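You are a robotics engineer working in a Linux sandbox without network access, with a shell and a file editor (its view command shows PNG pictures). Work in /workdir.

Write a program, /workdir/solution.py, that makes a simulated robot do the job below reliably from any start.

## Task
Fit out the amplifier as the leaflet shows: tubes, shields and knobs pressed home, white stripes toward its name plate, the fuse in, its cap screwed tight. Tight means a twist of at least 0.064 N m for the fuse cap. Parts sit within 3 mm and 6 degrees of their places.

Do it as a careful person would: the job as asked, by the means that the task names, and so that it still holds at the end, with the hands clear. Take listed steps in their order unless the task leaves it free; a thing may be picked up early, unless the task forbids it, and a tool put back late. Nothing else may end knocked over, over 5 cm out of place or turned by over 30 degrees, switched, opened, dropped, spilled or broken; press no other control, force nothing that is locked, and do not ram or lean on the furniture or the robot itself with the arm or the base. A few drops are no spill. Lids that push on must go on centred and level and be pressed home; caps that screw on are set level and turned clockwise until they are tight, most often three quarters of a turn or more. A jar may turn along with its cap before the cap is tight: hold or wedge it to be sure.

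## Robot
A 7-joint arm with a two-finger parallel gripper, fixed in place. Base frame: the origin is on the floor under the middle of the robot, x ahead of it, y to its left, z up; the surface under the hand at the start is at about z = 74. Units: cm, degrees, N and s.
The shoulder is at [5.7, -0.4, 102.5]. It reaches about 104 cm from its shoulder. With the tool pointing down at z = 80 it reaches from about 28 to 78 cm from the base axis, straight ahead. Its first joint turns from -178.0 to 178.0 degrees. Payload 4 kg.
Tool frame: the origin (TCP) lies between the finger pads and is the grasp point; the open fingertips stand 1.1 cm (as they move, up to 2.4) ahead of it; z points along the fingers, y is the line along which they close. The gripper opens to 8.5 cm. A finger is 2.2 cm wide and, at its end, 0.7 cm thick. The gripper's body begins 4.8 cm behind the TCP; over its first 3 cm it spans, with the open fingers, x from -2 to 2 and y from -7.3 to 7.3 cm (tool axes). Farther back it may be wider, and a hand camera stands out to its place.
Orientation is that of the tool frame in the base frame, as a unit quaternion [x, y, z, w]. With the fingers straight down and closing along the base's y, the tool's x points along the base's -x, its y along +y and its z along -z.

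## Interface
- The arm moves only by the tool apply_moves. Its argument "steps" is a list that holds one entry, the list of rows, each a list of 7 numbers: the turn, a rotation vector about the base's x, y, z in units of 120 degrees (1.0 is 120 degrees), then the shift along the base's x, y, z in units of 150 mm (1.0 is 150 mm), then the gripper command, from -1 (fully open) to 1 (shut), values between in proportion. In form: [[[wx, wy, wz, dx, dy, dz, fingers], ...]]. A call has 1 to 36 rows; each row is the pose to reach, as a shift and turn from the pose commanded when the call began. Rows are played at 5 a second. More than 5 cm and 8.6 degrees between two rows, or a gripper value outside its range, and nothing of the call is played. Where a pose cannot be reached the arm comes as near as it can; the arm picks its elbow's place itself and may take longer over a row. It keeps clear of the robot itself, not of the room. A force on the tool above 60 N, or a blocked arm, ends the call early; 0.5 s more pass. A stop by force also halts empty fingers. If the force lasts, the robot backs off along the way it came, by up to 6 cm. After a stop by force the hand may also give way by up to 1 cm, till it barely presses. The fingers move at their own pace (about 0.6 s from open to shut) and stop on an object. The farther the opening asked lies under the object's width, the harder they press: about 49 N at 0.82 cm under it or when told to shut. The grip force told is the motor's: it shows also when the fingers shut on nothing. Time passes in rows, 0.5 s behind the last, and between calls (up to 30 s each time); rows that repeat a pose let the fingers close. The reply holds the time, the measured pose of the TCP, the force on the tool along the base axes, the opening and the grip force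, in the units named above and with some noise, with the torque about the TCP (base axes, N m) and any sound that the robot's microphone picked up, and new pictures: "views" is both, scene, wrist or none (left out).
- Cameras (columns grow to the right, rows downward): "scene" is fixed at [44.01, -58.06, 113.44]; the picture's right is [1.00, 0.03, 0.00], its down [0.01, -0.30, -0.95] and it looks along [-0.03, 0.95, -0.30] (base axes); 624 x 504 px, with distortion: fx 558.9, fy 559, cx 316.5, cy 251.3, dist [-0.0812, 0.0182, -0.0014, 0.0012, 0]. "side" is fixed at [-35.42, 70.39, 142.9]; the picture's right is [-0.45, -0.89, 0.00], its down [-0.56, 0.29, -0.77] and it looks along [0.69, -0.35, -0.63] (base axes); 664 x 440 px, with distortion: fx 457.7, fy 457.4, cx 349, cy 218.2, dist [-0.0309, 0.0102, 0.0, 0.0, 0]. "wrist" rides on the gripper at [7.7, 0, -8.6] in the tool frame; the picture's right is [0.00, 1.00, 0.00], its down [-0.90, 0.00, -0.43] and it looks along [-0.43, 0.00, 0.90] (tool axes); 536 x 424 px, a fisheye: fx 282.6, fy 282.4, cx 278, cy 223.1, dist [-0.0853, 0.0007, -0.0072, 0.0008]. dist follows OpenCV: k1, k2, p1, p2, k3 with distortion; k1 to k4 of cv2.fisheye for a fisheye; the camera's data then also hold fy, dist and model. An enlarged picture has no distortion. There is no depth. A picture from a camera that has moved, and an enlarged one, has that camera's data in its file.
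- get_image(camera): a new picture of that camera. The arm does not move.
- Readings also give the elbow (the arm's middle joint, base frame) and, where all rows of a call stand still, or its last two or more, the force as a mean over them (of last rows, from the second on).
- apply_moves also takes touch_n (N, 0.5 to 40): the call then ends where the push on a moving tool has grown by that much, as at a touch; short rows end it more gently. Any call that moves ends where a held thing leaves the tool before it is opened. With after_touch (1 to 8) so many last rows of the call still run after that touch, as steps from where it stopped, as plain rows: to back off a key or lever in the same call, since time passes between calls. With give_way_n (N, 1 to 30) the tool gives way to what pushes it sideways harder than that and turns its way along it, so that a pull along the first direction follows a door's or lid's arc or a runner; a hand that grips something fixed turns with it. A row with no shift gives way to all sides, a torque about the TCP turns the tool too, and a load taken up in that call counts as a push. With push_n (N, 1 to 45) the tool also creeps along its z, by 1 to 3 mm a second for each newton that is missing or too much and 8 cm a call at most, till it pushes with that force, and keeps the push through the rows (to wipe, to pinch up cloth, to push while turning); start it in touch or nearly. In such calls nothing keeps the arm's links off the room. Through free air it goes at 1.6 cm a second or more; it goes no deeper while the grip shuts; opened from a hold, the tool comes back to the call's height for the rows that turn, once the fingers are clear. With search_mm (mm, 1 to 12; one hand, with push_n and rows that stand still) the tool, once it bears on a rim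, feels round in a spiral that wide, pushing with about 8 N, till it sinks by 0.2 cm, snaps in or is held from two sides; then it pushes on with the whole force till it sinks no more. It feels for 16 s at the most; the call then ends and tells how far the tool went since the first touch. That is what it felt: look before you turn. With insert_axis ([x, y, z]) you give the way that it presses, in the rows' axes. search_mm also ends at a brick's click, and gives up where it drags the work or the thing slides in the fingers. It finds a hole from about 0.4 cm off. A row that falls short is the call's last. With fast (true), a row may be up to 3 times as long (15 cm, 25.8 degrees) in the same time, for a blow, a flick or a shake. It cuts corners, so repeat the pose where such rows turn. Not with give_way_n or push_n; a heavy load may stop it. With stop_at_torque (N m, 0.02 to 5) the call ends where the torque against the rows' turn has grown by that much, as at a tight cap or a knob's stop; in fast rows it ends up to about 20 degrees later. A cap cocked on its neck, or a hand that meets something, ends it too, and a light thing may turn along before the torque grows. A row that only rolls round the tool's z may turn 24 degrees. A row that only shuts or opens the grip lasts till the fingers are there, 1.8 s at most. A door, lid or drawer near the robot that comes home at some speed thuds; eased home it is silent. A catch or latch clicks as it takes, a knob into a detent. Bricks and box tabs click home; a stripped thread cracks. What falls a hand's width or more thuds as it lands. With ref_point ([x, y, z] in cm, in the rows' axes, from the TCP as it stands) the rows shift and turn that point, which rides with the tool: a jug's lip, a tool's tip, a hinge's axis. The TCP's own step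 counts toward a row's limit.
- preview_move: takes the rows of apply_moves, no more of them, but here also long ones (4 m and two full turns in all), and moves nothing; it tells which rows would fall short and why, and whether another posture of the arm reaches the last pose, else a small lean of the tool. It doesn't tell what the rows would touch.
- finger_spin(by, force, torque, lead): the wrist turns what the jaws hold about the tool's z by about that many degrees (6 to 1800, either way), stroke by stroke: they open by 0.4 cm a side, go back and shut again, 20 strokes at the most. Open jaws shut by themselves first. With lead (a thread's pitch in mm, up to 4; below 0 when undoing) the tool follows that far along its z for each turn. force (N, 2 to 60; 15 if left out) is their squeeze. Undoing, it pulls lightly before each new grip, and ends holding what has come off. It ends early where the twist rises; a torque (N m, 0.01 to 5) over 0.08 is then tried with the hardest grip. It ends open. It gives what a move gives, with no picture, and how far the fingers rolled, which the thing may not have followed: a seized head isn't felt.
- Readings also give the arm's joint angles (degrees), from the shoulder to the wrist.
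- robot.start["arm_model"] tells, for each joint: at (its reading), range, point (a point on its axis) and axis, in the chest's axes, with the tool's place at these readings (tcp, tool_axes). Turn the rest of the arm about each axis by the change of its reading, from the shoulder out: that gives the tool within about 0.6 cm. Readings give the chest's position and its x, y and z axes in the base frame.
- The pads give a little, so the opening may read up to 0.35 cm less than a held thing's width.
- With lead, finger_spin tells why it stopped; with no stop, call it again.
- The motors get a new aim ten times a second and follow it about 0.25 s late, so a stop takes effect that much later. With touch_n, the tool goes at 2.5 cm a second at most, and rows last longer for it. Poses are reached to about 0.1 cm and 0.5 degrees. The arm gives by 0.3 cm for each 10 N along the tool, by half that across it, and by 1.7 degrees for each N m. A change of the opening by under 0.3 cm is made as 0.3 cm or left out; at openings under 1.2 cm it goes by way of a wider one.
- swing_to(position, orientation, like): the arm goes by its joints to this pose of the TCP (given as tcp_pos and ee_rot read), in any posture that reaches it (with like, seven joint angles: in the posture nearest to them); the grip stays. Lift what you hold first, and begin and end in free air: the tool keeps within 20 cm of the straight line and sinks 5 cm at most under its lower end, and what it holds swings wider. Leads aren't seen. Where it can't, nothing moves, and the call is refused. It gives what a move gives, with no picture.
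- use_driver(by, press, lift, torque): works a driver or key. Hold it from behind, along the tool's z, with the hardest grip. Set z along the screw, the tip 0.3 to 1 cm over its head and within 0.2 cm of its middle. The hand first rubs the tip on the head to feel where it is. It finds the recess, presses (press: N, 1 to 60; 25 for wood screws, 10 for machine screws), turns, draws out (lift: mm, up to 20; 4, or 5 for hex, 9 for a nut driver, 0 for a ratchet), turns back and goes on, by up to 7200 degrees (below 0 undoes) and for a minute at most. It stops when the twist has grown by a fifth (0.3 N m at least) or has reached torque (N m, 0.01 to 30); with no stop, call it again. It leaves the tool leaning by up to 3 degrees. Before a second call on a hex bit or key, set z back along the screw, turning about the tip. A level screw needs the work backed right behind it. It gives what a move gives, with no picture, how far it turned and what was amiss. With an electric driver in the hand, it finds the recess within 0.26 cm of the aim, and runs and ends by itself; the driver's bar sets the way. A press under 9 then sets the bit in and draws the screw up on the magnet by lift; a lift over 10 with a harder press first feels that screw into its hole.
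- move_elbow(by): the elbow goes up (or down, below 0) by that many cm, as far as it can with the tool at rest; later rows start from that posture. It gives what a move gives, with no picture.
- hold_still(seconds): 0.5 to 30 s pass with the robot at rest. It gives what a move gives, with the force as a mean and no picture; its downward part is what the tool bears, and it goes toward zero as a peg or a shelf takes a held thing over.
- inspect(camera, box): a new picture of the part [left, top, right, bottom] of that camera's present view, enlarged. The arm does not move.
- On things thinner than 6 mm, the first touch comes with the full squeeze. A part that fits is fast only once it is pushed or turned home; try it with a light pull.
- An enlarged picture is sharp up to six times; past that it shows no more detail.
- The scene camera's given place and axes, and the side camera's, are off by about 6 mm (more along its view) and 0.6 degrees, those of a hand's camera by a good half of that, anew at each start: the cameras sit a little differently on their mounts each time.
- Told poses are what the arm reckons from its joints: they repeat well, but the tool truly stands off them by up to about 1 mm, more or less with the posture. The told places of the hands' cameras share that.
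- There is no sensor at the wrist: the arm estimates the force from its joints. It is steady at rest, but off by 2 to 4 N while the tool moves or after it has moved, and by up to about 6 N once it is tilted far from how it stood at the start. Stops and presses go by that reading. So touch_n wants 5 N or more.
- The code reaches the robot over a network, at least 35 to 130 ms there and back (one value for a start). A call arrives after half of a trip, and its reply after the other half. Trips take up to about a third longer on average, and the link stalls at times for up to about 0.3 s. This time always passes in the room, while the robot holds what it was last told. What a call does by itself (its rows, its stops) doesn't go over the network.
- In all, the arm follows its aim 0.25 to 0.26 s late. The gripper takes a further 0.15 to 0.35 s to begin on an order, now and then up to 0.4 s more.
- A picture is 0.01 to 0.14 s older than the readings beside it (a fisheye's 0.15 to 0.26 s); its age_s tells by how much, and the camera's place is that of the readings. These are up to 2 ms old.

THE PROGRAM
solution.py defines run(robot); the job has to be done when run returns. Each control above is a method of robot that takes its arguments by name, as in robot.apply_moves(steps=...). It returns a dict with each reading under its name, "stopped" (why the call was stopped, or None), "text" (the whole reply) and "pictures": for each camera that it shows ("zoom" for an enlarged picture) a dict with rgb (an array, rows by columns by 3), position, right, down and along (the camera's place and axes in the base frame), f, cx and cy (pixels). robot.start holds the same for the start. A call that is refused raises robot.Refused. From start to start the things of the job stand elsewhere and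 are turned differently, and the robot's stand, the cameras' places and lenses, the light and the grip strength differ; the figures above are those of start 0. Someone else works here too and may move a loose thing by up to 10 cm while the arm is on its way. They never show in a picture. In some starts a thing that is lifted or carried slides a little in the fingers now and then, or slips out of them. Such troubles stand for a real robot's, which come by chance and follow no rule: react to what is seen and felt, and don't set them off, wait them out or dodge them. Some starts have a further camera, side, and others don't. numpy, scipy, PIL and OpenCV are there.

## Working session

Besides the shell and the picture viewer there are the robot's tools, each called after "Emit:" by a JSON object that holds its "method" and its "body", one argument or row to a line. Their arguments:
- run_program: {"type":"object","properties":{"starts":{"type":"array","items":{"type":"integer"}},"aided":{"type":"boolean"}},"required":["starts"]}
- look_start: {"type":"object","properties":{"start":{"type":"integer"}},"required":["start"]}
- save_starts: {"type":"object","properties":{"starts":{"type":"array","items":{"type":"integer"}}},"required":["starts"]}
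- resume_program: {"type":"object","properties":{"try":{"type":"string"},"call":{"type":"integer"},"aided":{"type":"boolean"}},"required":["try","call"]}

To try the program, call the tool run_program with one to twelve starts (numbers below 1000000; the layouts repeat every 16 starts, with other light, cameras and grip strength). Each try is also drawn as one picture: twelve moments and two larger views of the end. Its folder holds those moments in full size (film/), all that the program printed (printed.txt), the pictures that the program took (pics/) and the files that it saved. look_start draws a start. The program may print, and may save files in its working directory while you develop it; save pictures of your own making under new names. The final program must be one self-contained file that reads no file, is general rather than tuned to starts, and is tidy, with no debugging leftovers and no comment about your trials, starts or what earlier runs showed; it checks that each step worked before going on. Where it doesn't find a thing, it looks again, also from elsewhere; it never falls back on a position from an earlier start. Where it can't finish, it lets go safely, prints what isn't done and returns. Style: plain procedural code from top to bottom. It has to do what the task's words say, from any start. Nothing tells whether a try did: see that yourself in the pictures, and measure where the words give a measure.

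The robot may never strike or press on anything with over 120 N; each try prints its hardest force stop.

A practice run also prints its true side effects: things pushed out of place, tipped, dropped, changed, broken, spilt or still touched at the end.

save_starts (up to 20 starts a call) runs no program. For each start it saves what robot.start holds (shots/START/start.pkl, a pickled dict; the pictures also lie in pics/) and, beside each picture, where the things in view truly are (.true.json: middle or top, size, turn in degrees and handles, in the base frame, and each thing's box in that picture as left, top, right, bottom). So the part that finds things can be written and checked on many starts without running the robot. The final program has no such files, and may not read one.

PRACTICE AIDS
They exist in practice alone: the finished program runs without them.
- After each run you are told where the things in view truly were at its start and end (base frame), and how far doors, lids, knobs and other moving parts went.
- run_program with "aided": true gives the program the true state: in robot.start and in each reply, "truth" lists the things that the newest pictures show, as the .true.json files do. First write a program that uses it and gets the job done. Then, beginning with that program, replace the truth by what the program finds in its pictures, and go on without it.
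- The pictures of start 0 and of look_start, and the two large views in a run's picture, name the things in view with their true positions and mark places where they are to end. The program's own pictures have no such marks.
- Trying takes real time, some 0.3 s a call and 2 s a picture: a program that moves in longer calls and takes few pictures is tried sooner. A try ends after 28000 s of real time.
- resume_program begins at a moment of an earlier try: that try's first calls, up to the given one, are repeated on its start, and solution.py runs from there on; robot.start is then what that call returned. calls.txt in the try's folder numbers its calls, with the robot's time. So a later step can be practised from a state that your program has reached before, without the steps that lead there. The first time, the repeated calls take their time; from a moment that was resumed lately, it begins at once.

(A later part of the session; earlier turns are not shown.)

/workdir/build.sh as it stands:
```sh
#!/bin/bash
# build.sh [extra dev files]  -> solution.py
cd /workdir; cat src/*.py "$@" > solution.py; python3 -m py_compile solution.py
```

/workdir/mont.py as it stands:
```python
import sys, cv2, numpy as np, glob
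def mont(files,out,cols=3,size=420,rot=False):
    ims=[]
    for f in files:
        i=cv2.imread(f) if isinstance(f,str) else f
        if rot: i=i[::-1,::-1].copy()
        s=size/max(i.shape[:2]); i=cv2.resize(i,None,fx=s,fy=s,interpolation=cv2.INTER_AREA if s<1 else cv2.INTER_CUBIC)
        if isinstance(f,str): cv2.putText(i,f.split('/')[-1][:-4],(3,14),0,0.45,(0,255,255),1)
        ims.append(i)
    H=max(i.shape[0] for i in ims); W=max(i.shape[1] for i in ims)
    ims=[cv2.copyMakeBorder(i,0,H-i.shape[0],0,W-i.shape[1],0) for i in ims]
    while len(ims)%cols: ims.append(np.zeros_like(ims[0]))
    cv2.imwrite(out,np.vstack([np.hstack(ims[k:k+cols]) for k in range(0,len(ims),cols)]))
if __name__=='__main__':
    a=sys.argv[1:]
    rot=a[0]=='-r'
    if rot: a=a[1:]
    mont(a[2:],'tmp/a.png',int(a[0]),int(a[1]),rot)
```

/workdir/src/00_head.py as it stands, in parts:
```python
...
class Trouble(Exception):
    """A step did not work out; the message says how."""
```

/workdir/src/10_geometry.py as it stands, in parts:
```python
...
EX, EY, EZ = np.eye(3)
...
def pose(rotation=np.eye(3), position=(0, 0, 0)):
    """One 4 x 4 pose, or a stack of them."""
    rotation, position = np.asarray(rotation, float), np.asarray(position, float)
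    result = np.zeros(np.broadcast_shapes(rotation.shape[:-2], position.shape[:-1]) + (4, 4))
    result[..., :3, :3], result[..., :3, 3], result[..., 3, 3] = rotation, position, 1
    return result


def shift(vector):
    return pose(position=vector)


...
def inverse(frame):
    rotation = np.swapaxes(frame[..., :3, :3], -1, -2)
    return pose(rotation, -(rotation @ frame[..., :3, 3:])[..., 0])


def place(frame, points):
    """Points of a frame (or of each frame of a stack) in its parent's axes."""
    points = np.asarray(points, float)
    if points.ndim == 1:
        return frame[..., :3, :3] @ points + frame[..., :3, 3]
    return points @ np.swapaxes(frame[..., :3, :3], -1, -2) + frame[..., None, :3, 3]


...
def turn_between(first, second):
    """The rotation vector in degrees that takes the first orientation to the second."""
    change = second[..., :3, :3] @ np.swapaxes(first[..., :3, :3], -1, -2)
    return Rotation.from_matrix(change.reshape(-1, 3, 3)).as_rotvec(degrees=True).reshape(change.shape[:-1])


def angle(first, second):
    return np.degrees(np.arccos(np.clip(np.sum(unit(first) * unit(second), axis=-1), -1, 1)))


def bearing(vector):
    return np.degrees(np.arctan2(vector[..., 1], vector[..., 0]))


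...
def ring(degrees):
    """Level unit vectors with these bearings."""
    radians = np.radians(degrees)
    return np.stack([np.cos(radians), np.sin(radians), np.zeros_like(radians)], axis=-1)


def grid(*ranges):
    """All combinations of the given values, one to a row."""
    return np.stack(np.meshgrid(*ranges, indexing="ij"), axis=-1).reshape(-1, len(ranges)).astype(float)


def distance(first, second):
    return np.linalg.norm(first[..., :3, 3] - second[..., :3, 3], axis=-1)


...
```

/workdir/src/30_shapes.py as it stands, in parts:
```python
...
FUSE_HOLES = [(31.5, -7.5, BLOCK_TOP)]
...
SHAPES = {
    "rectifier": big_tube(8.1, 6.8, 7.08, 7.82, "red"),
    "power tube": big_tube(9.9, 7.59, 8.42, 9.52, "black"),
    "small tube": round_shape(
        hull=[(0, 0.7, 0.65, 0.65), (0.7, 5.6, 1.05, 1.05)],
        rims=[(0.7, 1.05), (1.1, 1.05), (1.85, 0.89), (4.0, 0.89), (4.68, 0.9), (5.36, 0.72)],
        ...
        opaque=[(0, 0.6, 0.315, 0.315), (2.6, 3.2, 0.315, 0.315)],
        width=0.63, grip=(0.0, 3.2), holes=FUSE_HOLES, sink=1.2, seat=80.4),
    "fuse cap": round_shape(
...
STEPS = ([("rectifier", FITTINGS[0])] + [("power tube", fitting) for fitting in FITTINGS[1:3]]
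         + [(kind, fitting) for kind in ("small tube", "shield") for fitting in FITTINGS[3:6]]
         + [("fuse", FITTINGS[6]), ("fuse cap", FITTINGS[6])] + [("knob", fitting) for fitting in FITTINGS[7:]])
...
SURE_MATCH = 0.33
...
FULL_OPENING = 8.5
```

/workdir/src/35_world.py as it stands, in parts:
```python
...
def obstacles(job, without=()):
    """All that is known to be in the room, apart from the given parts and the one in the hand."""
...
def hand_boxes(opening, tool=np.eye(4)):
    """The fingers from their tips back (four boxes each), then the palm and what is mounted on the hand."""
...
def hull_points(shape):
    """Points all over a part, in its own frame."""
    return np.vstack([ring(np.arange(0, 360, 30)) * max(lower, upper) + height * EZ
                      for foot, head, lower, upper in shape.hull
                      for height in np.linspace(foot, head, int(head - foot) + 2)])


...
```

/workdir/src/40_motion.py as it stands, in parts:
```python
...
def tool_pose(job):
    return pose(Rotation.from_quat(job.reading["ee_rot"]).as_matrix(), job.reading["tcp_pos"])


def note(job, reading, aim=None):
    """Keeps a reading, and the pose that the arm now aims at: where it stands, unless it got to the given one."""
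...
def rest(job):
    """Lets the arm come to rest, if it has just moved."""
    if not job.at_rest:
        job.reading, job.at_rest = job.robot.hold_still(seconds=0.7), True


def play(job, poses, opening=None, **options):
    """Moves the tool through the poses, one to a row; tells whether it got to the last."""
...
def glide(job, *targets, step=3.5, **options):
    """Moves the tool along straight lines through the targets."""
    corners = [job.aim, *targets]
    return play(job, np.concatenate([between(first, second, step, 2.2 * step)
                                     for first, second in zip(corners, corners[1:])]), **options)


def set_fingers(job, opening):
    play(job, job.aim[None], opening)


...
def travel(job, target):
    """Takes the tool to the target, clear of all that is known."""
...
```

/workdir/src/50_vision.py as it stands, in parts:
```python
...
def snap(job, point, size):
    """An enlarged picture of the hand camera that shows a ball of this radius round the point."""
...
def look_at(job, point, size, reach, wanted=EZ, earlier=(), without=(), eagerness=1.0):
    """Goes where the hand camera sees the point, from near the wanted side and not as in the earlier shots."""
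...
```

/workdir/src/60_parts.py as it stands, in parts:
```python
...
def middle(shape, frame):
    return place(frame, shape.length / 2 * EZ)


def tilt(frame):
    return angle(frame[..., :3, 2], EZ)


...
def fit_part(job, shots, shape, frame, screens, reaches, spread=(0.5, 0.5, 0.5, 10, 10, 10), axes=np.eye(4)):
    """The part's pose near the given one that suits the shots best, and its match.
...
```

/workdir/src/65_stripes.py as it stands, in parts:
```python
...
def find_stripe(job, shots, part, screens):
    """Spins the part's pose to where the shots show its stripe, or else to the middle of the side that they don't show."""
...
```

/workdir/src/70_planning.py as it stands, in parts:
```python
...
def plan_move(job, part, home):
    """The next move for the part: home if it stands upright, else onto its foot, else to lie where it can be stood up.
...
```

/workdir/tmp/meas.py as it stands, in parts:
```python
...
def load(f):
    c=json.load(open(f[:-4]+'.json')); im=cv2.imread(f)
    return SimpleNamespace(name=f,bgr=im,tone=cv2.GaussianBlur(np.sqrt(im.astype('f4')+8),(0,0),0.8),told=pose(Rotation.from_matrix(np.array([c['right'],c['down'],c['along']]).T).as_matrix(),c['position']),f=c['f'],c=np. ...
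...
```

View /workdir/tmp/a.png

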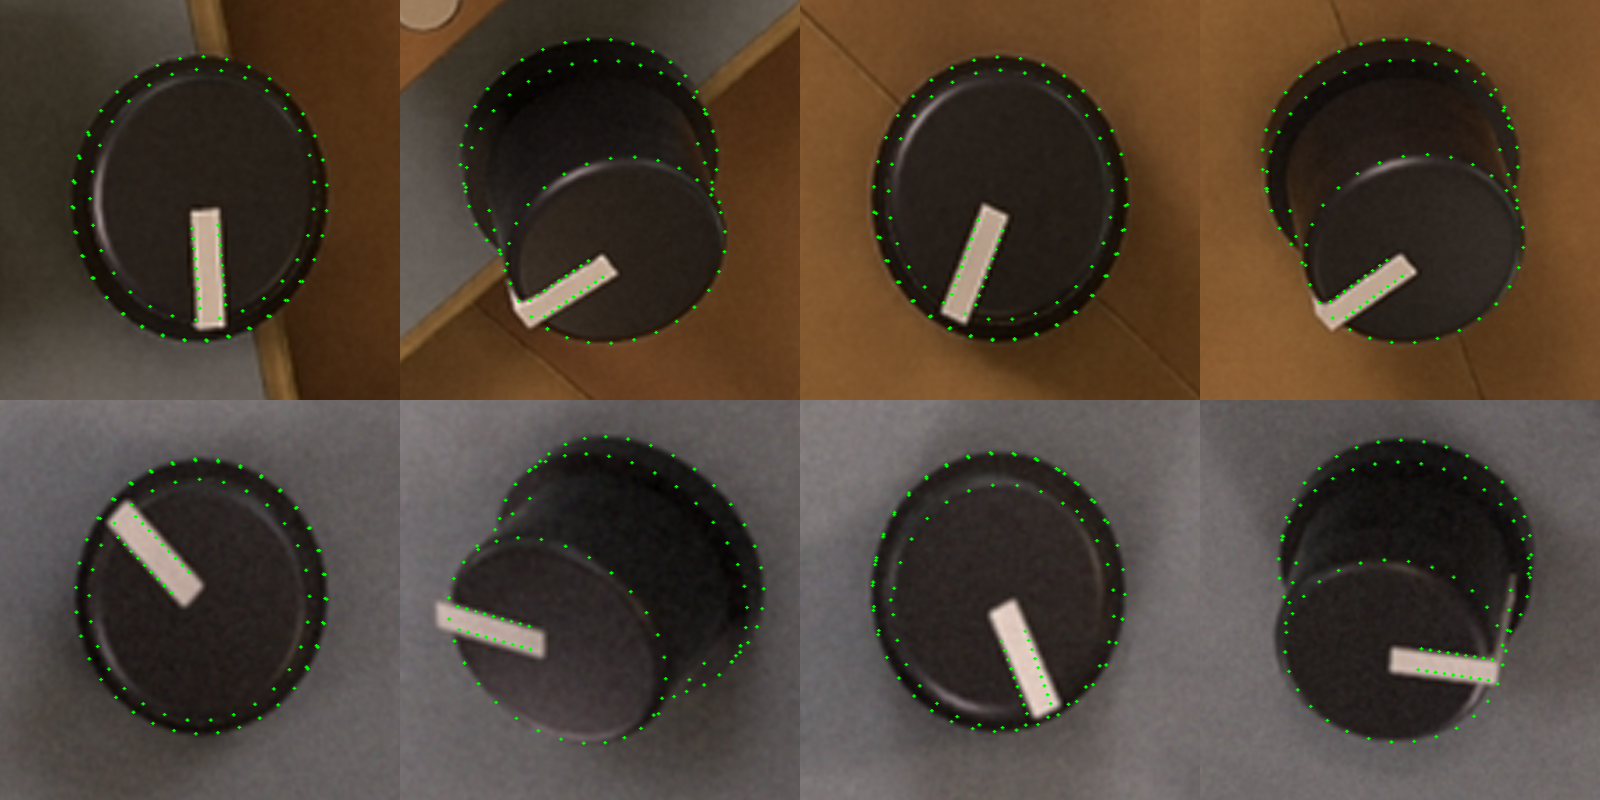

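```bash
cd /workdir && cat > src/80_handling.py <<'EOF'
# ---------------------------------------------------------------- handling a part

def forget(job, part):
    job.parts = [other for other in job.parts if other is not part]


def picture_size(shape):
    return max(shape.length / 2, shape.radius) + 1.3


def locate(job, part):
    """Measures the part's pose and stripe from two sides; tells whether it is still there."""
    shape, point = SHAPES[part.kind], middle(part.shape, part.pose)
    screens = obstacles(job, [part])
    set_fingers(job, FULL_OPENING)
    upright = tilt(part.pose) < 8
    if upright and shape.stripe and shape.holes:
        sides = [0.65 * part.pose[:3, :3] @ ring(heading) + EZ for heading in (-125, -55)]
    else:
        sides = [EZ, EZ] if upright else [EZ + 0.5 * part.pose[:3, 2], EZ - 0.5 * part.pose[:3, 2]]
    shots = []
    for side in sides:
        shots.append(look_at(job, point, picture_size(shape) + 0.7, 17 + shape.length / 2, side, shots, [part], eagerness=2))
    frame, match = fit_part(job, shots, shape, part.pose, screens, [0.3, 0.2, 0.12, 0.08])
    log(job, "located", part.kind, round(match, 2), np.round(distance(frame, part.pose), 2))
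    if match < SURE_MATCH:
        return False
    part.pose = frame
    if shape.stripe:
        find_stripe(job, shots, part, screens)
        log(job, "stripe", job.ridge)
    log(job, where(job, part))
    return True


def over(part, tool, opening):
    """The tool's pose lifted till its fingertips are a little higher than the part."""
    tips = np.vstack([place(frame, grid(*[[-1, 1]] * 3) * half) for frame, half, _ in hand_boxes(opening, tool)[:2]])
    return shift((place(part.pose, hull_points(part.shape))[:, 2].max() + 0.8 - tips[:, 2].min()) * EZ) @ tool


def take(job, part, move):
    """Grips the part as planned, after a last look at it from just above; tells whether it was there."""
    shape = part.shape
    set_fingers(job, move.opening)
    travel(job, over(part, part.pose @ move.grasp, move.opening))
    shot = snap(job, middle(shape, part.pose), picture_size(shape))
    frame, match = fit_part(job, [shot], shape, part.pose, obstacles(job, [part]), [0.3, 0.2, 0.1, 0.06],
                            (0.15, 0.15, 0.02, 0.3, 0.3, 3))
    log(job, "last look", round(match, 2), np.round((frame - part.pose)[:3, 3], 2), np.round(turn_between(part.pose, frame), 1))
    if match < SURE_MATCH:
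        return False
    part.pose = frame
    tool = part.pose @ move.grasp
    if not glide(job, over(part, tool, move.opening), tool, step=0.6, touch_n=12):
        raise Trouble(f"the hand met something on its way down to the {part.kind}")
    rest(job)
    log(job, "at", np.round((tool_pose(job) - tool)[:3, 3], 2), np.round(turn_between(tool, tool_pose(job)), 1), job.reading["wrist_force"])
    job.in_hand = inverse(tool_pose(job)) @ part.pose
    set_fingers(job, max(move.width - 0.9, 0))
    rest(job)
    log(job, "shut", job.reading["finger_gap"], job.reading["grasp_force"], job.reading["wrist_force"], np.round((tool_pose(job) - tool)[:3, 3], 2))
    if abs(job.reading["finger_gap"] - move.width + 0.1) > 0.35:
        raise Trouble(f"the fingers missed the {part.kind}")
    job.held = part
    glide(job, shift((shape.sink + 1.5) * EZ) @ tool, step=0.8)
    return True


def measure_held(job):
    """Measures how the part sits in the hand."""
    shape = job.held.shape
    rest(job)
    tool = tool_pose(job)
    shot = snap(job, middle(shape, tool @ job.in_hand), picture_size(shape))
    frame, match = fit_part(job, [shot], shape, tool @ job.in_hand, [], [0.3, 0.2, 0.1, 0.06], (0.1, 0.1, 0.1, 2, 2, 2), tool)
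    log(job, "held", round(match, 2), "foot", np.round((inverse(tool) @ frame - job.in_hand)[:3, 3], 2),
        "turn", np.round(turn_between(job.in_hand, inverse(tool) @ frame), 1), "now", np.round((inverse(tool) @ frame)[:3, 2:].T, 3).tolist())
    job.in_hand = inverse(tool) @ frame


def let_go(job, opening):
    """Opens the fingers and lifts them off the part."""
    part, job.held = job.held, None
    part.pose = tool_pose(job) @ job.in_hand
    set_fingers(job, opening)
    glide(job, over(part, job.aim, opening), step=1.0)


EOF
cat > dev/common.py <<'EOF'
import pickle, time


def slim(s):
    return SimpleNamespace(rgb=s.rgb.astype(np.uint8), told=s.told, opening=s.opening, focus=s.focus, centre=s.centre, fisheye=s.fisheye)


def keep(name, job, shots=(), **more):
    pickle.dump(dict(shots=[slim(s) for s in shots], amp=job.amp, camera_error=job.camera_error, arm=job.arm, chest=job.chest, bystanders=job.bystanders,
                     lens=slim(job.lens), opening=job.opening, aim=job.aim, in_hand=job.in_hand,
                     held=[i for i, p in enumerate(job.parts) if p is job.held],
                     parts=[dict({k: v for k, v in vars(p).items() if k != "shape"}, seen=p.shape.stripe_seen) for p in job.parts], **more), open(name, "wb"))


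def resumed_job(robot, path):
    d = pickle.load(open(path, "rb"))
    if "lens" not in d:
        number = int(path.split("start")[1].split("/")[0])
        c = pickle.load(open(f"/workdir/shots/{number}/start.pkl", "rb"))["pictures"]["wrist"]
        d["lens"] = SimpleNamespace(rgb=c["rgb"], focus=np.array([c["f"], c["fy"]]), centre=np.array([c["cx"], c["cy"]]), fisheye=c["dist"])
    job = SimpleNamespace(robot=robot, arm=d["arm"], chest=d["chest"], opening=d.get("opening", FULL_OPENING), camera_error=d["camera_error"], amp=d["amp"],
                          held=None, in_hand=d.get("in_hand"), bystanders=d["bystanders"], refused=[], unexplored=[], lens=d["lens"])
    job.parts = [SimpleNamespace(shape=SimpleNamespace(**{**vars(SHAPES[p["kind"]]), "stripe_seen": p.get("seen", False)}), **p) for p in d["parts"]]
    for index in d.get("held", []):
        job.held = job.parts[index]
    note(job, robot.hold_still(seconds=0.5), d.get("aim"))
    return job


def log(job, *words):
    with open("log.txt", "a") as file:
        print(f"{job.reading.get('t', 0):6.1f}", *words, file=file)


def where(job, part):
    frame = inverse(job.amp) @ part.pose
    return f"foot {np.round(frame[:3, 3], 2).tolist()} tilt {tilt(frame):.1f} az {bearing(frame[:3, 2]):.0f} spin {bearing(frame[:3, 0]):.1f}"


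def state(job, label):
    r = job.reading
    foot = "" if job.held is None else np.round((inverse(job.amp) @ tool_pose(job) @ job.in_hand)[:3, 3], 2).tolist()
    log(job, label, foot, "F", r["wrist_force"], "T", r["ft_torque"], "gap", r["finger_gap"], "stop:", r["stopped"])


EOF
cat > dev/exp1.py <<'EOF'
def run(robot):
    job = resumed_job(robot, "/workdir/runs/011_start0/stock.pkl")
    for index in (1, 3, 9, 11):
        kind, (fitting, spot) = STEPS[index]
        part = min([p for p in job.parts if p.kind == kind and not p.fitted], key=lambda p: np.hypot(*p.pose[:2, 3]))
        home = job.amp @ shift([spot[0], spot[1], part.shape.seat])
        log(job, "=====", kind)
        locate(job, part)
        move, final = plan_move(job, part, home)
        take(job, part, move)
        measure_held(job)
        rim = spot[2] - part.shape.seat
        travel(job, shift((rim + 0.8) * EZ) @ move.goal @ inverse(job.in_hand))
        measure_held(job)
        glide(job, shift((rim + 0.3) * EZ) @ move.goal @ inverse(job.in_hand))
        rest(job)
        state(job, "over")
        glide(job, shift(-0.6 * EZ) @ move.goal @ inverse(job.in_hand), step=0.1, touch_n=8)
        state(job, "touch")
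        log(job, job.reading["text"])
        snap(job, place(job.amp, spot), 3)
        for force in (15, 30, 42):
            play(job, np.array([job.aim] * 10), push_n=force)
            state(job, f"push {force}")
        log(job, job.reading["text"])
        snap(job, place(job.amp, spot), 3)
        measure_held(job)
        let_go(job, move.opening)
        snap(job, place(job.amp, spot), 4)
        part.fitted = True
        locate(job, part)
EOF
./build.sh dev/common.py dev/exp1.py; tail -1 runs/011_start0/calls.txt
```

```text
100 149.5 s inspect
```

Emit:
{"method": "resume_program", "body": {
  "try": "011_start0",
  "call": 100
}}

```text
start 0: the program ran to its end; ended at 423 s after 190 calls; force stops 0; side effects: none; picture: runs/013_start0/film.png
truly, at the start (base frame, cm): glass fuse middle [57.6, 4.6, 76.8], turned -45.0 degrees; rectifier tube middle [8.3, 66.1, 75.6], turned 136.0 degrees; black power tube middle [13.1, 49.1, 80.6], turned -45.0 degrees; black power tube middle [23.7, 59.8, 80.6], turned -45.0 degrees; small glass tube middle [18.0, 44.2, 78.7], turned -45.0 degrees; tube shield middle [46.6, 7.6, 76.6], turned -136.0 degrees; small glass tube middle [23.3, 49.5, 78.7], turned -45.0 degrees; tube shield middle [52.3, 1.5, 76.6], turned -40.0 degrees; small glass tube middle [28.6, 54.8, 78.7], turned -45.0 degrees; tube shield middle [68.3, 23.4, 76.6], turned 139.0 degrees; control knob middle [55.1, 17.0, 76.1], turned -36.0 degrees; control knob middle [70.4, 28.3, 74.9], turned 139.0 degrees; fuse cap middle [69.9, 6.9, 75.5], turned -49.0 degrees; amplifier chassis middle [40.7, 32.2, 81.2], turned -45.0 degrees; amplifier board middle [40.7, 32.2, 75.3], turned -45.0 degrees
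truly, at the end (base frame, cm): glass fuse middle [28.3, 37.6, 81.8], turned 105.0 degrees; rectifier tube middle [8.3, 66.1, 75.6], turned 136.0 degrees; black power tube middle [44.6, 36.1, 85.4], turned -46.0 degrees; black power tube middle [23.7, 59.8, 80.6], turned -45.0 degrees; small glass tube middle [35.5, 34.8, 83.2], turned -15.0 degrees; tube shield middle [46.6, 7.7, 76.6], turned -136.0 degrees; small glass tube middle [23.4, 49.5, 78.7], turned -45.0 degrees; tube shield middle [52.3, 1.5, 76.6], turned -40.0 degrees; small glass tube middle [28.7, 54.8, 78.7], turned -45.0 degrees; tube shield middle [68.3, 23.5, 76.6], turned 139.0 degrees; control knob middle [40.6, 22.2, 81.4], turned -48.0 degrees; control knob middle [70.4, 28.3, 74.9], turned 139.0 degrees; fuse cap middle [69.9, 6.9, 75.5], turned -49.0 degrees; amplifier chassis middle [40.7, 32.2, 81.2], turned -45.0 degrees; amplifier board middle [40.7, 32.2, 75.3], turned -45.0 degrees; orange t-shirt middle [91.3, 8.5, 77.6], its own corners (two of the hem, then the upper outer ends) [[97.2, 3.3, 74.5], [91.5, 7.8, 74.5], [94.7, 19.0, 74.5], [89.7, -0.8, 74.5]], the middle of its top edge [86.9, 16.1, 74.9], 20% lying open
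```

```bash
cd /workdir && cat runs/013_start0/log.txt | cut -c1-420; ls runs/013_start0/pics | tail -32 | tr '\n' ' '; python3 mont.py 7 230 $(ls runs/013_start0/pics/*.png | tail -40 | awk 'NR%10!=1 && NR%10!=9 && NR%10!=5')
```

```text
 150.5 ===== power tube
 161.1 located power tube 0.64 0.07
 161.1 stripe [0.47 0.   1.76]
 161.1 foot [-31.47, -7.52, 75.55] tilt 0.2 az 128 spin 1.1
 172.9 last look 0.77 [ 0.02 -0.03  0.  ] [ 0.1  0.  -0. ]
 177.1 at [-0.05  0.    0.06] [-0.1 -0.  -0. ] [-0.3, 1.1, 0.8]
 179.5 shut 3.15 39.7 [-0.7, 0.5, 0.8] [-0.05  0.01  0.08]
 182.1 held 0.33 foot [0.   0.01 0.01] turn [ 0.4  0.1 -0. ] now [[-0.005, 0.007, -1.0], [0.033, 0.054, 7.777]]
 188.9 held 0.49 foot [-0.03 -0.03  0.04] turn [0.2 0.1 0. ] now [[-0.007, 0.01, -1.0], [0.001, 0.026, 7.812]]
 191.0 over [-0.04, 5.48, 81.72] F [1.0, 0.1, -0.9] T [-0.03, -0.04, -0.01] gap 3.15 stop: None
 195.2 touch [0.01, 5.48, 80.42] F [-0.4, -1.1, 0.4] T [0.02, -0.05, 0.23] gap 3.15 stop: stopped in row 18: the force on the tool changed by as much as was asked; the commanded pose now lies on the row's line, as far along as the tool got
 195.2 t: 195.2
tcp_pos: [44.52, 36.13, 88.24]
ee_rot: [0.792, 0.61, -0.001, 0.006]
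wrist_force: [-0.4, -1.1, 0.4]
ft_torque: [0.02, -0.05, 0.23]
finger_gap: 3.15
grasp_force: 39.7
joint angles: [43.1, 38.2, -0.6, 83.1, 1.2, 58.8, 31.0]
elbow: [25.4, 17.4, 135.5]
joints allow a turn about the tool's z of: [250.0, -190.0]
chest position: [0.01, -0.01, 102.5]
chest axes: [[1.0, 0.0, 0.0], [0.0, 1.0, 0.0], [0.0, 0.0, 1.0]]
stopped in row 18: the force on the tool changed by as much as was asked; the commanded pose now lies on the row's line, as far along as the tool got
 199.1 push 15 [0.02, 5.5, 80.39] F [-3.4, -4.0, 15.0] T [-0.16, 0.15, 0.25] gap 3.15 stop: None
 201.6 push 30 [0.03, 5.5, 80.29] F [-6.7, -6.1, 30.2] T [-0.25, 0.41, 0.13] gap 3.15 stop: None
 204.2 push 42 [-0.16, 5.82, 78.82] F [-6.7, -4.0, 37.4] T [-0.12, 0.03, 0.23] gap 3.15 stop: None
 204.2 t: 204.2
tcp_pos: [44.6, 36.39, 86.64]
ee_rot: [0.791, 0.612, 0.005, 0.002]
wrist_force: [-6.7, -4.0, 37.4]
mean force: [-6.98, -5.92, 35.57]
ft_torque: [-0.12, 0.03, 0.23]
finger_gap: 3.15
grasp_force: 39.8
joint angles: [42.7, 39.4, -1.1, 84.4, 1.2, 55.7, 31.2]
elbow: [26.0, 17.7, 135.0]
joints allow a turn about the tool's z of: [250.0, -190.0]
chest position: [-0.05, -0.05, 102.47]
chest axes: [[1.0, 0.0, 0.0007], [0.0, 1.0, 0.0005], [-0.0007, -0.0005, 1.0]]
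 205.4 held 0.02 foot [-0.18  0.01 -0.01] turn [ 0.2 -1.5 -0. ] now [[0.019, 0.014, -1.0], [-0.179, 0.035, 7.805]]
 224.4 located power tube 0.2 0.1
 224.4 ===== small tube
 232.1 located small tube 0.68 0.06
 232.1 foot [-24.47, -7.51, 75.85] tilt 0.3 az -23 spin 0.0
 242.1 last look 0.71 [ 0.03  0.   -0.  ] [-0. -0.  0.]
 246.1 at [-0.03  0.02  0.01] [ 0.   0.1 -0. ] [0.7, -0.2, 0.6]
 248.7 shut 2.07 43.4 [0.1, -0.3, 0.6] [-0.02  0.02  0.01]
 251.1 held 0.61 foot [ 0.01  0.04 -0.01] turn [ 0.2  0.1 -0. ] now [[-0.002, 0.002, -1.0], [-0.016, 0.076, 4.438]]
 258.3 held 0.53 foot [-0.02 -0.01 -0.  ] turn [-0.1 -0.1  0. ] now [[-0.0, -0.0, -1.0], [-0.034, 0.07, 4.437]]
 260.4 over [-5.53, -1.8, 81.43] F [0.1, 0.1, 0.4] T [-0.09, -0.11, 0.03] gap 2.07 stop: None
 263.9 touch [-5.49, -1.73, 80.5] F [-0.3, -2.4, 0.9] T [0.21, -0.17, -0.03] gap 2.07 stop: stopped in row 15: the force on the tool changed by as much as was asked; the commanded pose now lies on the row's line, as far along as the tool got
 263.9 t: 263.9
tcp_pos: [35.52, 34.8, 84.94]
ee_rot: [0.381, 0.925, 0.001, 0.0]
wrist_force: [-0.3, -2.4, 0.9]
ft_torque: [0.21, -0.17, -0.03]
finger_gap: 2.07
grasp_force: 43.6
joint angles: [49.0, 33.1, -0.8, 100.9, 0.7, 45.9, 85.0]
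elbow: [21.51, 16.98, 137.7]
joints allow a turn about the tool's z of: [320.0, -150.0]
chest position: [0.01, 0.0, 102.47]
chest axes: [[1.0, 0.0, 0.0], [0.0, 1.0, 0.0], [0.0, 0.0, 1.0]]
stopped in row 15: the force on the tool changed by as much as was asked; the commanded pose now lies on the row's line, as far along as the tool got
 267.8 push 15 [-5.47, -1.71, 80.47] F [-0.8, -4.0, 14.2] T [-0.1, -0.1, 0.02] gap 2.07 stop: None
 270.4 push 30 [-5.46, -1.73, 80.35] F [-4.7, -7.6, 30.4] T [-0.29, 0.0, 0.11] gap 2.07 stop: None
 272.9 push 42 [-5.48, -1.71, 80.19] F [-6.4, -10.9, 41.5] T [-0.26, 0.09, 0.11] gap 2.07 stop: None
 272.9 t: 272.9
tcp_pos: [35.52, 34.81, 84.63]
ee_rot: [0.379, 0.925, 0.002, 0.002]
wrist_force: [-6.4, -10.9, 41.5]
mean force: [-6.31, -10.7, 40.43]
ft_torque: [-0.26, 0.09, 0.11]
finger_gap: 2.07
grasp_force: 43.4
joint angles: [48.8, 33.4, -1.1, 101.2, 1.0, 45.1, 84.9]
elbow: [21.69, 17.11, 137.6]
joints allow a turn about the tool's z of: [320.0, -150.0]
chest position: [-0.08, -0.06, 102.48]
chest axes: [[1.0, 0.0, 0.0006], [0.0, 1.0, 0.0007], [-0.0006, -0.0007, 1.0]]
 274.2 held 0.49 foot [ 0.   -0.04 -0.1 ] turn [0.1 1.5 0. ] now [[-0.027, 0.001, -1.0], [-0.034, 0.034, 4.341]]
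 285.4 located small tube 0.57 0.14
 285.4 foot [-5.51, -1.75, 80.42] tilt 0.6 az -11 spin 30.5
 285.4 ===== fuse
 294.8 located fuse 0.68 0.11
 294.8 foot [31.57, -7.51, 75.16] tilt 1.3 az 122 spin 0.0
 309.2 last look 0.6 [-0.05  0.01 -0.  ] [ 0. -0.  0.]
 312.1 at [0.01 0.03 0.03] [-0.   0.1  0.1] [-0.5, -1.5, -0.1]
 314.6 shut 0.6 47.0 [-0.5, -1.6, -0.2] [0.01 0.03 0.02]
 317.2 held 0.53 foot [-0.11 -0.02 -0.04] turn [ 0.6 -1.3 -0. ] now [[0.024, 0.013, -1.0], [-0.088, -0.039, 4.432]]
 326.8 held 0.52 foot [0.02 0.14 0.04] turn [-0.9 -0.7 -0. ] now [[0.037, -0.003, -0.999], [-0.065, 0.1, 4.473]]
 328.9 over [-12.43, -5.07, 82.34] F [-0.8, -0.3, -0.1] T [-0.18, -0.23, 0.1] gap 0.6 stop: None
 334.4 touch [-12.47, -5.0, 80.16] F [-0.3, -0.7, 7.2] T [-0.18, 0.08, 0.06] gap 0.6 stop: None
 334.4 t: 334.4
tcp_pos: [28.24, 37.5, 84.64]
ee_rot: [0.966, 0.258, 0.015, -0.005]
wrist_force: [-0.3, -0.7, 7.2]
ft_torque: [-0.18, 0.08, 0.06]
finger_gap: 0.6
grasp_force: 47.1
joint angles: [58.6, 30.7, -1.6, 106.7, 2.5, 41.0, -31.8]
elbow: [17.7, 17.99, 138.7]
joints allow a turn about the tool's z of: [200.0, -260.0]
chest position: [-0.01, -0.0, 102.47]
chest axes: [[1.0, 0.0, 0.0001], [0.0, 1.0, 0.0001], [-0.0001, -0.0001, 1.0]]
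 338.3 push 15 [-12.48, -5.0, 80.16] F [-1.4, -2.7, 15.4] T [-0.27, 0.15, 0.07] gap 0.6 stop: None
 340.9 push 30 [-12.46, -4.94, 80.14] F [-3.3, -7.4, 28.9] T [-0.04, 0.06, 0.06] gap 0.6 stop: None
 343.4 push 42 [-12.45, -4.89, 79.95] F [-4.3, -9.5, 40.5] T [-0.47, 0.27, -0.02] gap 0.6 stop: None
 343.4 t: 343.4
tcp_pos: [28.31, 37.53, 84.43]
ee_rot: [0.966, 0.259, 0.019, -0.008]
wrist_force: [-4.3, -9.5, 40.5]
mean force: [-4.32, -9.42, 39.99]
ft_torque: [-0.47, 0.27, -0.02]
finger_gap: 0.6
grasp_force: 47.4
joint angles: [58.7, 30.8, -1.5, 107.1, 2.7, 40.0, -32.0]
elbow: [17.69, 18.1, 138.62]
joints allow a turn about the tool's z of: [200.0, -260.0]
chest position: [-0.06, -0.06, 102.47]
chest axes: [[1.0, 0.0, 0.0005], [0.0, 1.0, 0.0007], [-0.0005, -0.0007, 1.0]]
 344.7 held 0.4 foot [-0.04  0.03 -0.07] turn [-0.1  1.3 -0. ] now [[0.014, -0.004, -1.0], [-0.105, 0.134, 4.405]]
 356.7 located fuse 0.68 0.13
 356.7 foot [-12.44, -4.93, 80.15] tilt 1.4 az -175 spin 149.9
 356.7 ===== knob
 367.4 located knob 0.77 0.04
 367.4 stripe [ 1.07 -0.02 12.05]
 367.4 foot [20.93, -0.49, 75.18] tilt 1.3 az -180 spin 10.2
 381.2 last look 0.43 [ 0.06 -0.01  0.  ] [0.  0.  1.1]
 384.1 at [0.   0.02 0.03] [ 0. -0.  0.] [0.2, -0.8, 0.2]
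 387.4 shut 2.07 48.3 [0.1, -0.8, 0.2] [0.   0.02 0.02]
 389.6 held 0.42 foot [0.06 0.06 0.  ] turn [ 0.2  1.  -0.2] now [[-0.018, 0.004, -1.0], [0.051, 0.041, 3.058]]
 393.5 held 0.73 foot [ 0.    0.02 -0.02] turn [ 0.   0.3 -0.1] now [[-0.023, 0.004, -1.0], [0.056, 0.057, 3.04]]
 395.6 over [6.98, -7.16, 82.11] F [-0.1, -1.2, 0.8] T [0.05, -0.09, -0.07] gap 2.07 stop: None
 400.4 touch [6.98, -7.17, 80.52] F [-0.7, -2.0, -0.9] T [0.04, -0.22, 0.03] gap 2.07 stop: stopped in row 21: the force on the tool changed by as much as was asked; the commanded pose now lies on the row's line, as far along as the tool got
 400.4 t: 400.4
tcp_pos: [40.52, 22.14, 83.57]
ee_rot: [0.385, 0.923, -0.004, 0.01]
wrist_force: [-0.7, -2.0, -0.9]
ft_torque: [0.04, -0.22, 0.03]
finger_gap: 2.07
grasp_force: 48.1
joint angles: [33.2, 30.0, -0.3, 110.9, 2.2, 38.9, 99.6]
elbow: [23.89, 11.11, 138.91]
joints allow a turn about the tool's z of: [340.0, -140.0]
chest position: [-0.0, -0.01, 102.48]
chest axes: [[1.0, 0.0, 0.0], [0.0, 1.0, 0.0], [0.0, 0.0, 1.0]]
stopped in row 21: the force on the tool changed by as much as was asked; the commanded pose now lies on the row's line, as far along as the tool got
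 404.5 push 15 [7.02, -7.15, 80.43] F [-0.6, -4.2, 16.1] T [0.04, 0.15, 0.03] gap 2.07 stop: None
 407.0 push 30 [7.03, -7.13, 80.22] F [-5.0, -6.4, 28.8] T [0.16, 0.07, 0.09] gap 2.07 stop: None
 409.6 push 42 [7.03, -7.11, 80.18] F [-8.7, -6.7, 40.9] T [0.21, 0.25, -0.01] gap 2.07 stop: None
 409.6 t: 409.6
tcp_pos: [40.58, 22.13, 83.22]
ee_rot: [0.384, 0.923, -0.001, 0.011]
wrist_force: [-8.7, -6.7, 40.9]
mean force: [-8.79, -6.81, 40.84]
ft_torque: [0.21, 0.25, -0.01]
finger_gap: 2.07
grasp_force: 48.0
joint angles: [32.7, 30.5, -0.7, 111.2, 2.4, 37.9, 99.5]
elbow: [24.19, 11.11, 138.79]
joints allow a turn about the tool's z of: [340.0, -140.0]
chest position: [-0.08, -0.04, 102.48]
chest axes: [[1.0, 0.0, 0.0007], [0.0, 1.0, 0.0004], [-0.0007, -0.0004, 1.0]]
 410.8 held 0.73 foot [-0.09 -0.02 -0.09] turn [ 0.3  0.7 -0.4] now [[-0.035, 0.01, -0.999], [-0.033, 0.036, 2.948]]
 422.7 located knob 0.79 0.21
 422.7 stripe [ 1.370e+00 -1.000e-02  1.249e+01]
 422.7 foot [7.01, -7.12, 80.44] tilt 1.3 az -1 spin -6.4
268_zoom.json 268_zoom.png 269_zoom.json 269_zoom.png 273_zoom.json 273_zoom.png 277_zoom.json 277_zoom.png 280_zoom.json 280_zoom.png 287_zoom.json 287_zoom.png 290_zoom.json 290_zoom.png 296_zoom.json 296_zoom.png 304_zoom.json 304_zoom.png 307_zoom.json 307_zoom.png 313_zoom.json 313_zoom.png 318_zoom.json 318_zoom.png 319_zoom.json 319_zoom.png 323_zoom.json 323_zoom.png 327_zoom.json 327_zoom.png 330_zoom.json 330_zoom.png 
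```

View /workdir/tmp/a.png

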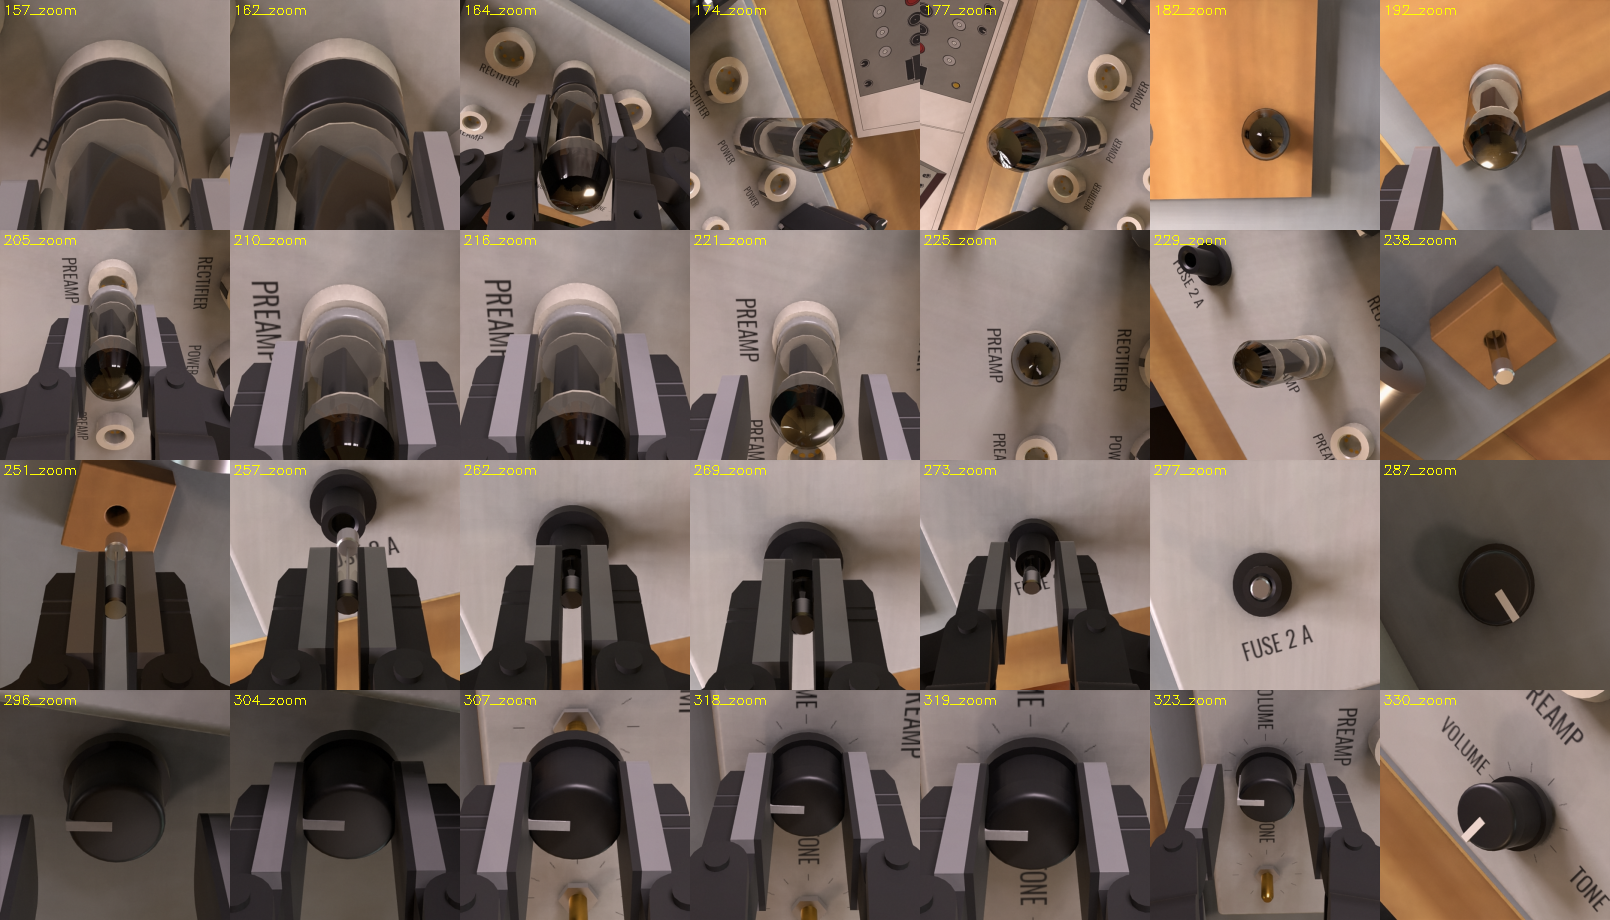

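```bash
cd /workdir
python3 - <<'EOF'
s=open('src/30_shapes.py').read()
s=s.replace("holes=FUSE_HOLES, sink=1.2, seat=80.4","holes=FUSE_HOLES, sink=1.2, seat=80.2")
open('src/30_shapes.py','w').write(s)
s=open('src/80_handling.py').read()
s=s.replace("set_fingers(job, max(move.width - 0.9, 0))","set_fingers(job, 0)")
s+='''def holding_at(job, goal, height=0.0):
    """The tool's pose that has the held part this high above the goal."""
    return shift(height * EZ) @ goal @ inverse(job.in_hand)


def height_over(job, goal):
    return (tool_pose(job) @ job.in_hand - goal)[2, 3]


def put_down(job, move):
    """Sets the held part down on a free place or in a hole of the rack."""
    sink = job.held.shape.sink if tilt(move.goal) < 8 else 0
    measure_held(job)
    travel(job, holding_at(job, move.goal, sink + 1.2))
    measure_held(job)
    glide(job, holding_at(job, move.goal, sink + 0.3), step=0.5)
    state(job, "over")
    glide(job, holding_at(job, move.goal, -0.2), step=0.1, touch_n=7)
    state(job, "down")
    if sink and height_over(job, move.goal) > 0.3:
        play(job, np.array([job.aim] * 3), push_n=8, search_mm=5, insert_axis=[0, 0, -1])
        state(job, "searched")
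    let_go(job, move.opening)


'''
open('src/80_handling.py','w').write(s)
s=open('dev/common.py').read()
s=s.replace('"stop:", r["stopped"])','"stop:", r["stopped"], [l for l in r["text"].split("\\n")[10:] if not l.startswith(("chest", "joints allow", "elbow", "stopped in row"))])')
open('dev/common.py','w').write(s)
EOF
cat > dev/exp2.py <<'EOF'
def pull_test(job, goal):
    out = []
    for _ in range(5):
        glide(job, shift(0.13 * EZ) @ job.aim)
        rest(job)
        out.append((round(float(height_over(job, goal)), 2), job.reading["wrist_force"][2]))
        if out[-1][1] < -7:
            break
    log(job, "pull", out, {k: v for k, v in job.reading.items() if "sound" in k or "heard" in k})
    return out[-1][1] < -7


def run(robot):
    job = resumed_job(robot, "/workdir/runs/011_start0/stock.pkl")
    for index in (1, 3, 6, 9, 11, 10):
        kind, (fitting, spot) = STEPS[index]
        part = min([p for p in job.parts if p.kind == kind and not p.fitted], key=lambda p: np.hypot(*p.pose[:2, 3]))
        home = job.amp @ shift([spot[0], spot[1], part.shape.seat])
        log(job, "=====", kind)
        for _ in range(4):
            locate(job, part)
            move, final = plan_move(job, part, home)
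            log(job, "move", final, round(angle(move.grasp[:3, 2], -EZ)), round(move.cost, 1))
            take(job, part, move)
            if final:
                break
            put_down(job, move)
        rim = (86.1 if kind == "shield" else 83.4 if kind == "fuse cap" else spot[2]) - part.shape.seat
        travel(job, holding_at(job, move.goal, rim + 0.8))
        measure_held(job)
        glide(job, holding_at(job, move.goal, rim + 0.3))
        keep(f"over{index}.pkl", job, move=move)
        glide(job, holding_at(job, move.goal, -0.6), step=0.07 if kind != "shield" else 0.15, touch_n=5)
        state(job, "touch")
        if kind == "fuse cap":
            keep("cap.pkl", job, move=move)
            snap(job, place(job.amp, spot), 3)
            break
        if not pull_test(job, move.goal) and kind != "fuse":
            for force in (10, 15, 20, 26, 33, 42):
                glide(job, holding_at(job, move.goal, 0.1))
                play(job, np.array([job.aim] * 8), push_n=force)
                state(job, f"push {force}")
                glide(job, holding_at(job, move.goal, 0.0))
                if pull_test(job, move.goal):
                    break
        glide(job, holding_at(job, move.goal, -0.1))
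        state(job, "end")
        let_go(job, move.opening)
        snap(job, place(job.amp, spot), 4)
        part.fitted = True
EOF
./build.sh dev/common.py dev/exp2.py
```

```text
(no output)
```

Emit:
{"method": "resume_program", "body": {
  "try": "011_start0",
  "call": 100
}}

```text
start 0: the program crashed; ended at 186 s after 24 calls; force stops 0; side effects: amp power1 is still touched; picture: runs/014_start0/film.png
truly, at the start (base frame, cm): glass fuse middle [57.6, 4.6, 76.8], turned -45.0 degrees; rectifier tube middle [8.3, 66.1, 75.6], turned 136.0 degrees; black power tube middle [13.1, 49.1, 80.6], turned -45.0 degrees; black power tube middle [23.7, 59.8, 80.6], turned -45.0 degrees; small glass tube middle [18.0, 44.2, 78.7], turned -45.0 degrees; tube shield middle [46.6, 7.6, 76.6], turned -136.0 degrees; small glass tube middle [23.3, 49.5, 78.7], turned -45.0 degrees; tube shield middle [52.3, 1.5, 76.6], turned -40.0 degrees; small glass tube middle [28.6, 54.8, 78.7], turned -45.0 degrees; tube shield middle [68.3, 23.4, 76.6], turned 139.0 degrees; control knob middle [55.1, 17.0, 76.1], turned -36.0 degrees; control knob middle [70.4, 28.3, 74.9], turned 139.0 degrees; fuse cap middle [69.9, 6.9, 75.5], turned -49.0 degrees; amplifier chassis middle [40.7, 32.2, 81.2], turned -45.0 degrees; amplifier board middle [40.7, 32.2, 75.3], turned -45.0 degrees
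truly, at the end (base frame, cm): glass fuse middle [57.6, 4.6, 76.8], turned -45.0 degrees; rectifier tube middle [8.3, 66.1, 75.6], turned 136.0 degrees; black power tube middle [44.4, 36.1, 86.7], turned -46.0 degrees; black power tube middle [23.7, 59.8, 80.6], turned -45.0 degrees; small glass tube middle [18.0, 44.2, 78.7], turned -45.0 degrees; tube shield middle [46.6, 7.6, 76.6], turned -136.0 degrees; small glass tube middle [23.3, 49.5, 78.7], turned -45.0 degrees; tube shield middle [52.3, 1.5, 76.6], turned -40.0 degrees; small glass tube middle [28.6, 54.8, 78.7], turned -45.0 degrees; tube shield middle [68.3, 23.4, 76.6], turned 139.0 degrees; control knob middle [55.1, 17.0, 76.1], turned -36.0 degrees; control knob middle [70.4, 28.3, 74.9], turned 139.0 degrees; fuse cap middle [69.9, 6.9, 75.5], turned -49.0 degrees; amplifier chassis middle [40.7, 32.2, 81.2], turned -45.0 degrees; amplifier board middle [40.7, 32.2, 75.3], turned -45.0 degrees; amplifier leaflet middle [56.9, 61.3, 87.3], turned -51.0 degrees
Traceback (most recent call last):
  File "solution.py", line 1546, in run
    keep(f"over{index}.pkl", job, move=move)
    ~~~~^^^^^^^^^^^^^^^^^^^^^^^^^^^^^^^^^^^^
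  File "solution.py", line 1479, in keep
    lens=slim(job.lens), opening=job.opening, aim=job.aim, in_hand=job.in_hand,
         ~~~~^^^^^^^^^^
  File "solution.py", line 1474, in slim
    return SimpleNamespace(rgb=s.rgb.astype(np.uint8), told=s.told, opening=s.opening, focus=s.focus, centre=s.centre, fisheye=s.fisheye)
                                                            ^^^^^^
AttributeError: 'types.SimpleNamespace' object has no attribute 'told'
```

```bash
cd /workdir && sed -i 's/d\["lens"\] = SimpleNamespace(rgb=c\["rgb"\],/d["lens"] = SimpleNamespace(told=None, opening=8.5, rgb=c["rgb"],/; s/lens=slim(job.lens), opening/t=job.reading["t"], lens=slim(job.lens), opening/' dev/common.py && ./build.sh dev/common.py dev/exp2.py; head -2 runs/014_start0/calls.txt; tail -2 runs/014_start0/calls.txt
```

```text
1 6.5 s swing_to
2 7.7 s hold_still
123 185.4 s inspect
124 186.2 s apply_moves
```

Emit:
{"method": "resume_program", "body": {
  "try": "011_start0",
  "call": 100
}}

```text
start 0: the program crashed; ended at 878 s after 577 calls; force stops 0; side effects: none; picture: runs/015_start0/film.png
truly, at the start (base frame, cm): glass fuse middle [57.6, 4.6, 76.8], turned -45.0 degrees; rectifier tube middle [8.3, 66.1, 75.6], turned 136.0 degrees; black power tube middle [13.1, 49.1, 80.6], turned -45.0 degrees; black power tube middle [23.7, 59.8, 80.6], turned -45.0 degrees; small glass tube middle [18.0, 44.2, 78.7], turned -45.0 degrees; tube shield middle [46.6, 7.6, 76.6], turned -136.0 degrees; small glass tube middle [23.3, 49.5, 78.7], turned -45.0 degrees; tube shield middle [52.3, 1.5, 76.6], turned -40.0 degrees; small glass tube middle [28.6, 54.8, 78.7], turned -45.0 degrees; tube shield middle [68.3, 23.4, 76.6], turned 139.0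 degrees; control knob middle [55.1, 17.0, 76.1], turned -36.0 degrees; control knob middle [70.4, 28.3, 74.9], turned 139.0 degrees; fuse cap middle [69.9, 6.9, 75.5], turned -49.0 degrees; amplifier chassis middle [40.7, 32.2, 81.2], turned -45.0 degrees; amplifier board middle [40.7, 32.2, 75.3], turned -45.0 degrees
truly, at the end (base frame, cm): rectifier tube middle [8.3, 66.1, 75.6], turned 136.0 degrees; black power tube middle [44.6, 36.1, 85.4], turned -46.0 degrees; black power tube middle [23.7, 59.8, 80.6], turned -45.0 degrees; small glass tube middle [35.5, 34.8, 83.2], turned -92.0 degrees; tube shield middle [35.5, 34.8, 83.5], turned -165.0 degrees; small glass tube middle [23.4, 49.5, 78.7], turned -45.0 degrees; tube shield middle [52.3, 1.5, 76.6], turned -40.0 degrees; small glass tube middle [28.7, 54.8, 78.7], turned -45.0 degrees; tube shield middle [68.3, 23.5, 76.6], turned 139.0 degrees; control knob middle [40.5, 22.2, 81.4], turned -49.0 degrees; control knob middle [70.4, 28.3, 74.9], turned 139.0 degrees; fuse cap middle [61.6, -5.3, 75.2], turned -176.0 degrees; orange t-shirt middle [91.3, 8.5, 77.6], its own corners (two of the hem, then the upper outer ends) [[97.2, 3.3, 74.5], [91.5, 7.8, 74.5], [94.7, 19.0, 74.5], [89.7, -0.8, 74.5]], the middle of its top edge [86.9, 16.1, 74.9], 20% lying open; shirt basket middle [92.1, 9.0, 78.5], turned 45.0 degrees; amplifier chassis middle [40.7, 32.2, 81.2], turned -45.0 degrees
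Traceback (most recent call last):
  File "solution.py", line 1541, in run
    put_down(job, move)
    ~~~~~~~~^^^^^^^^^^^
  File "solution.py", line 1445, in put_down
    sink = job.held.shape.sink if tilt(move.goal) < 8 else 0
           ^^^^^^^^^^^^^^
AttributeError: 'NoneType' object has no attribute 'shape'
```

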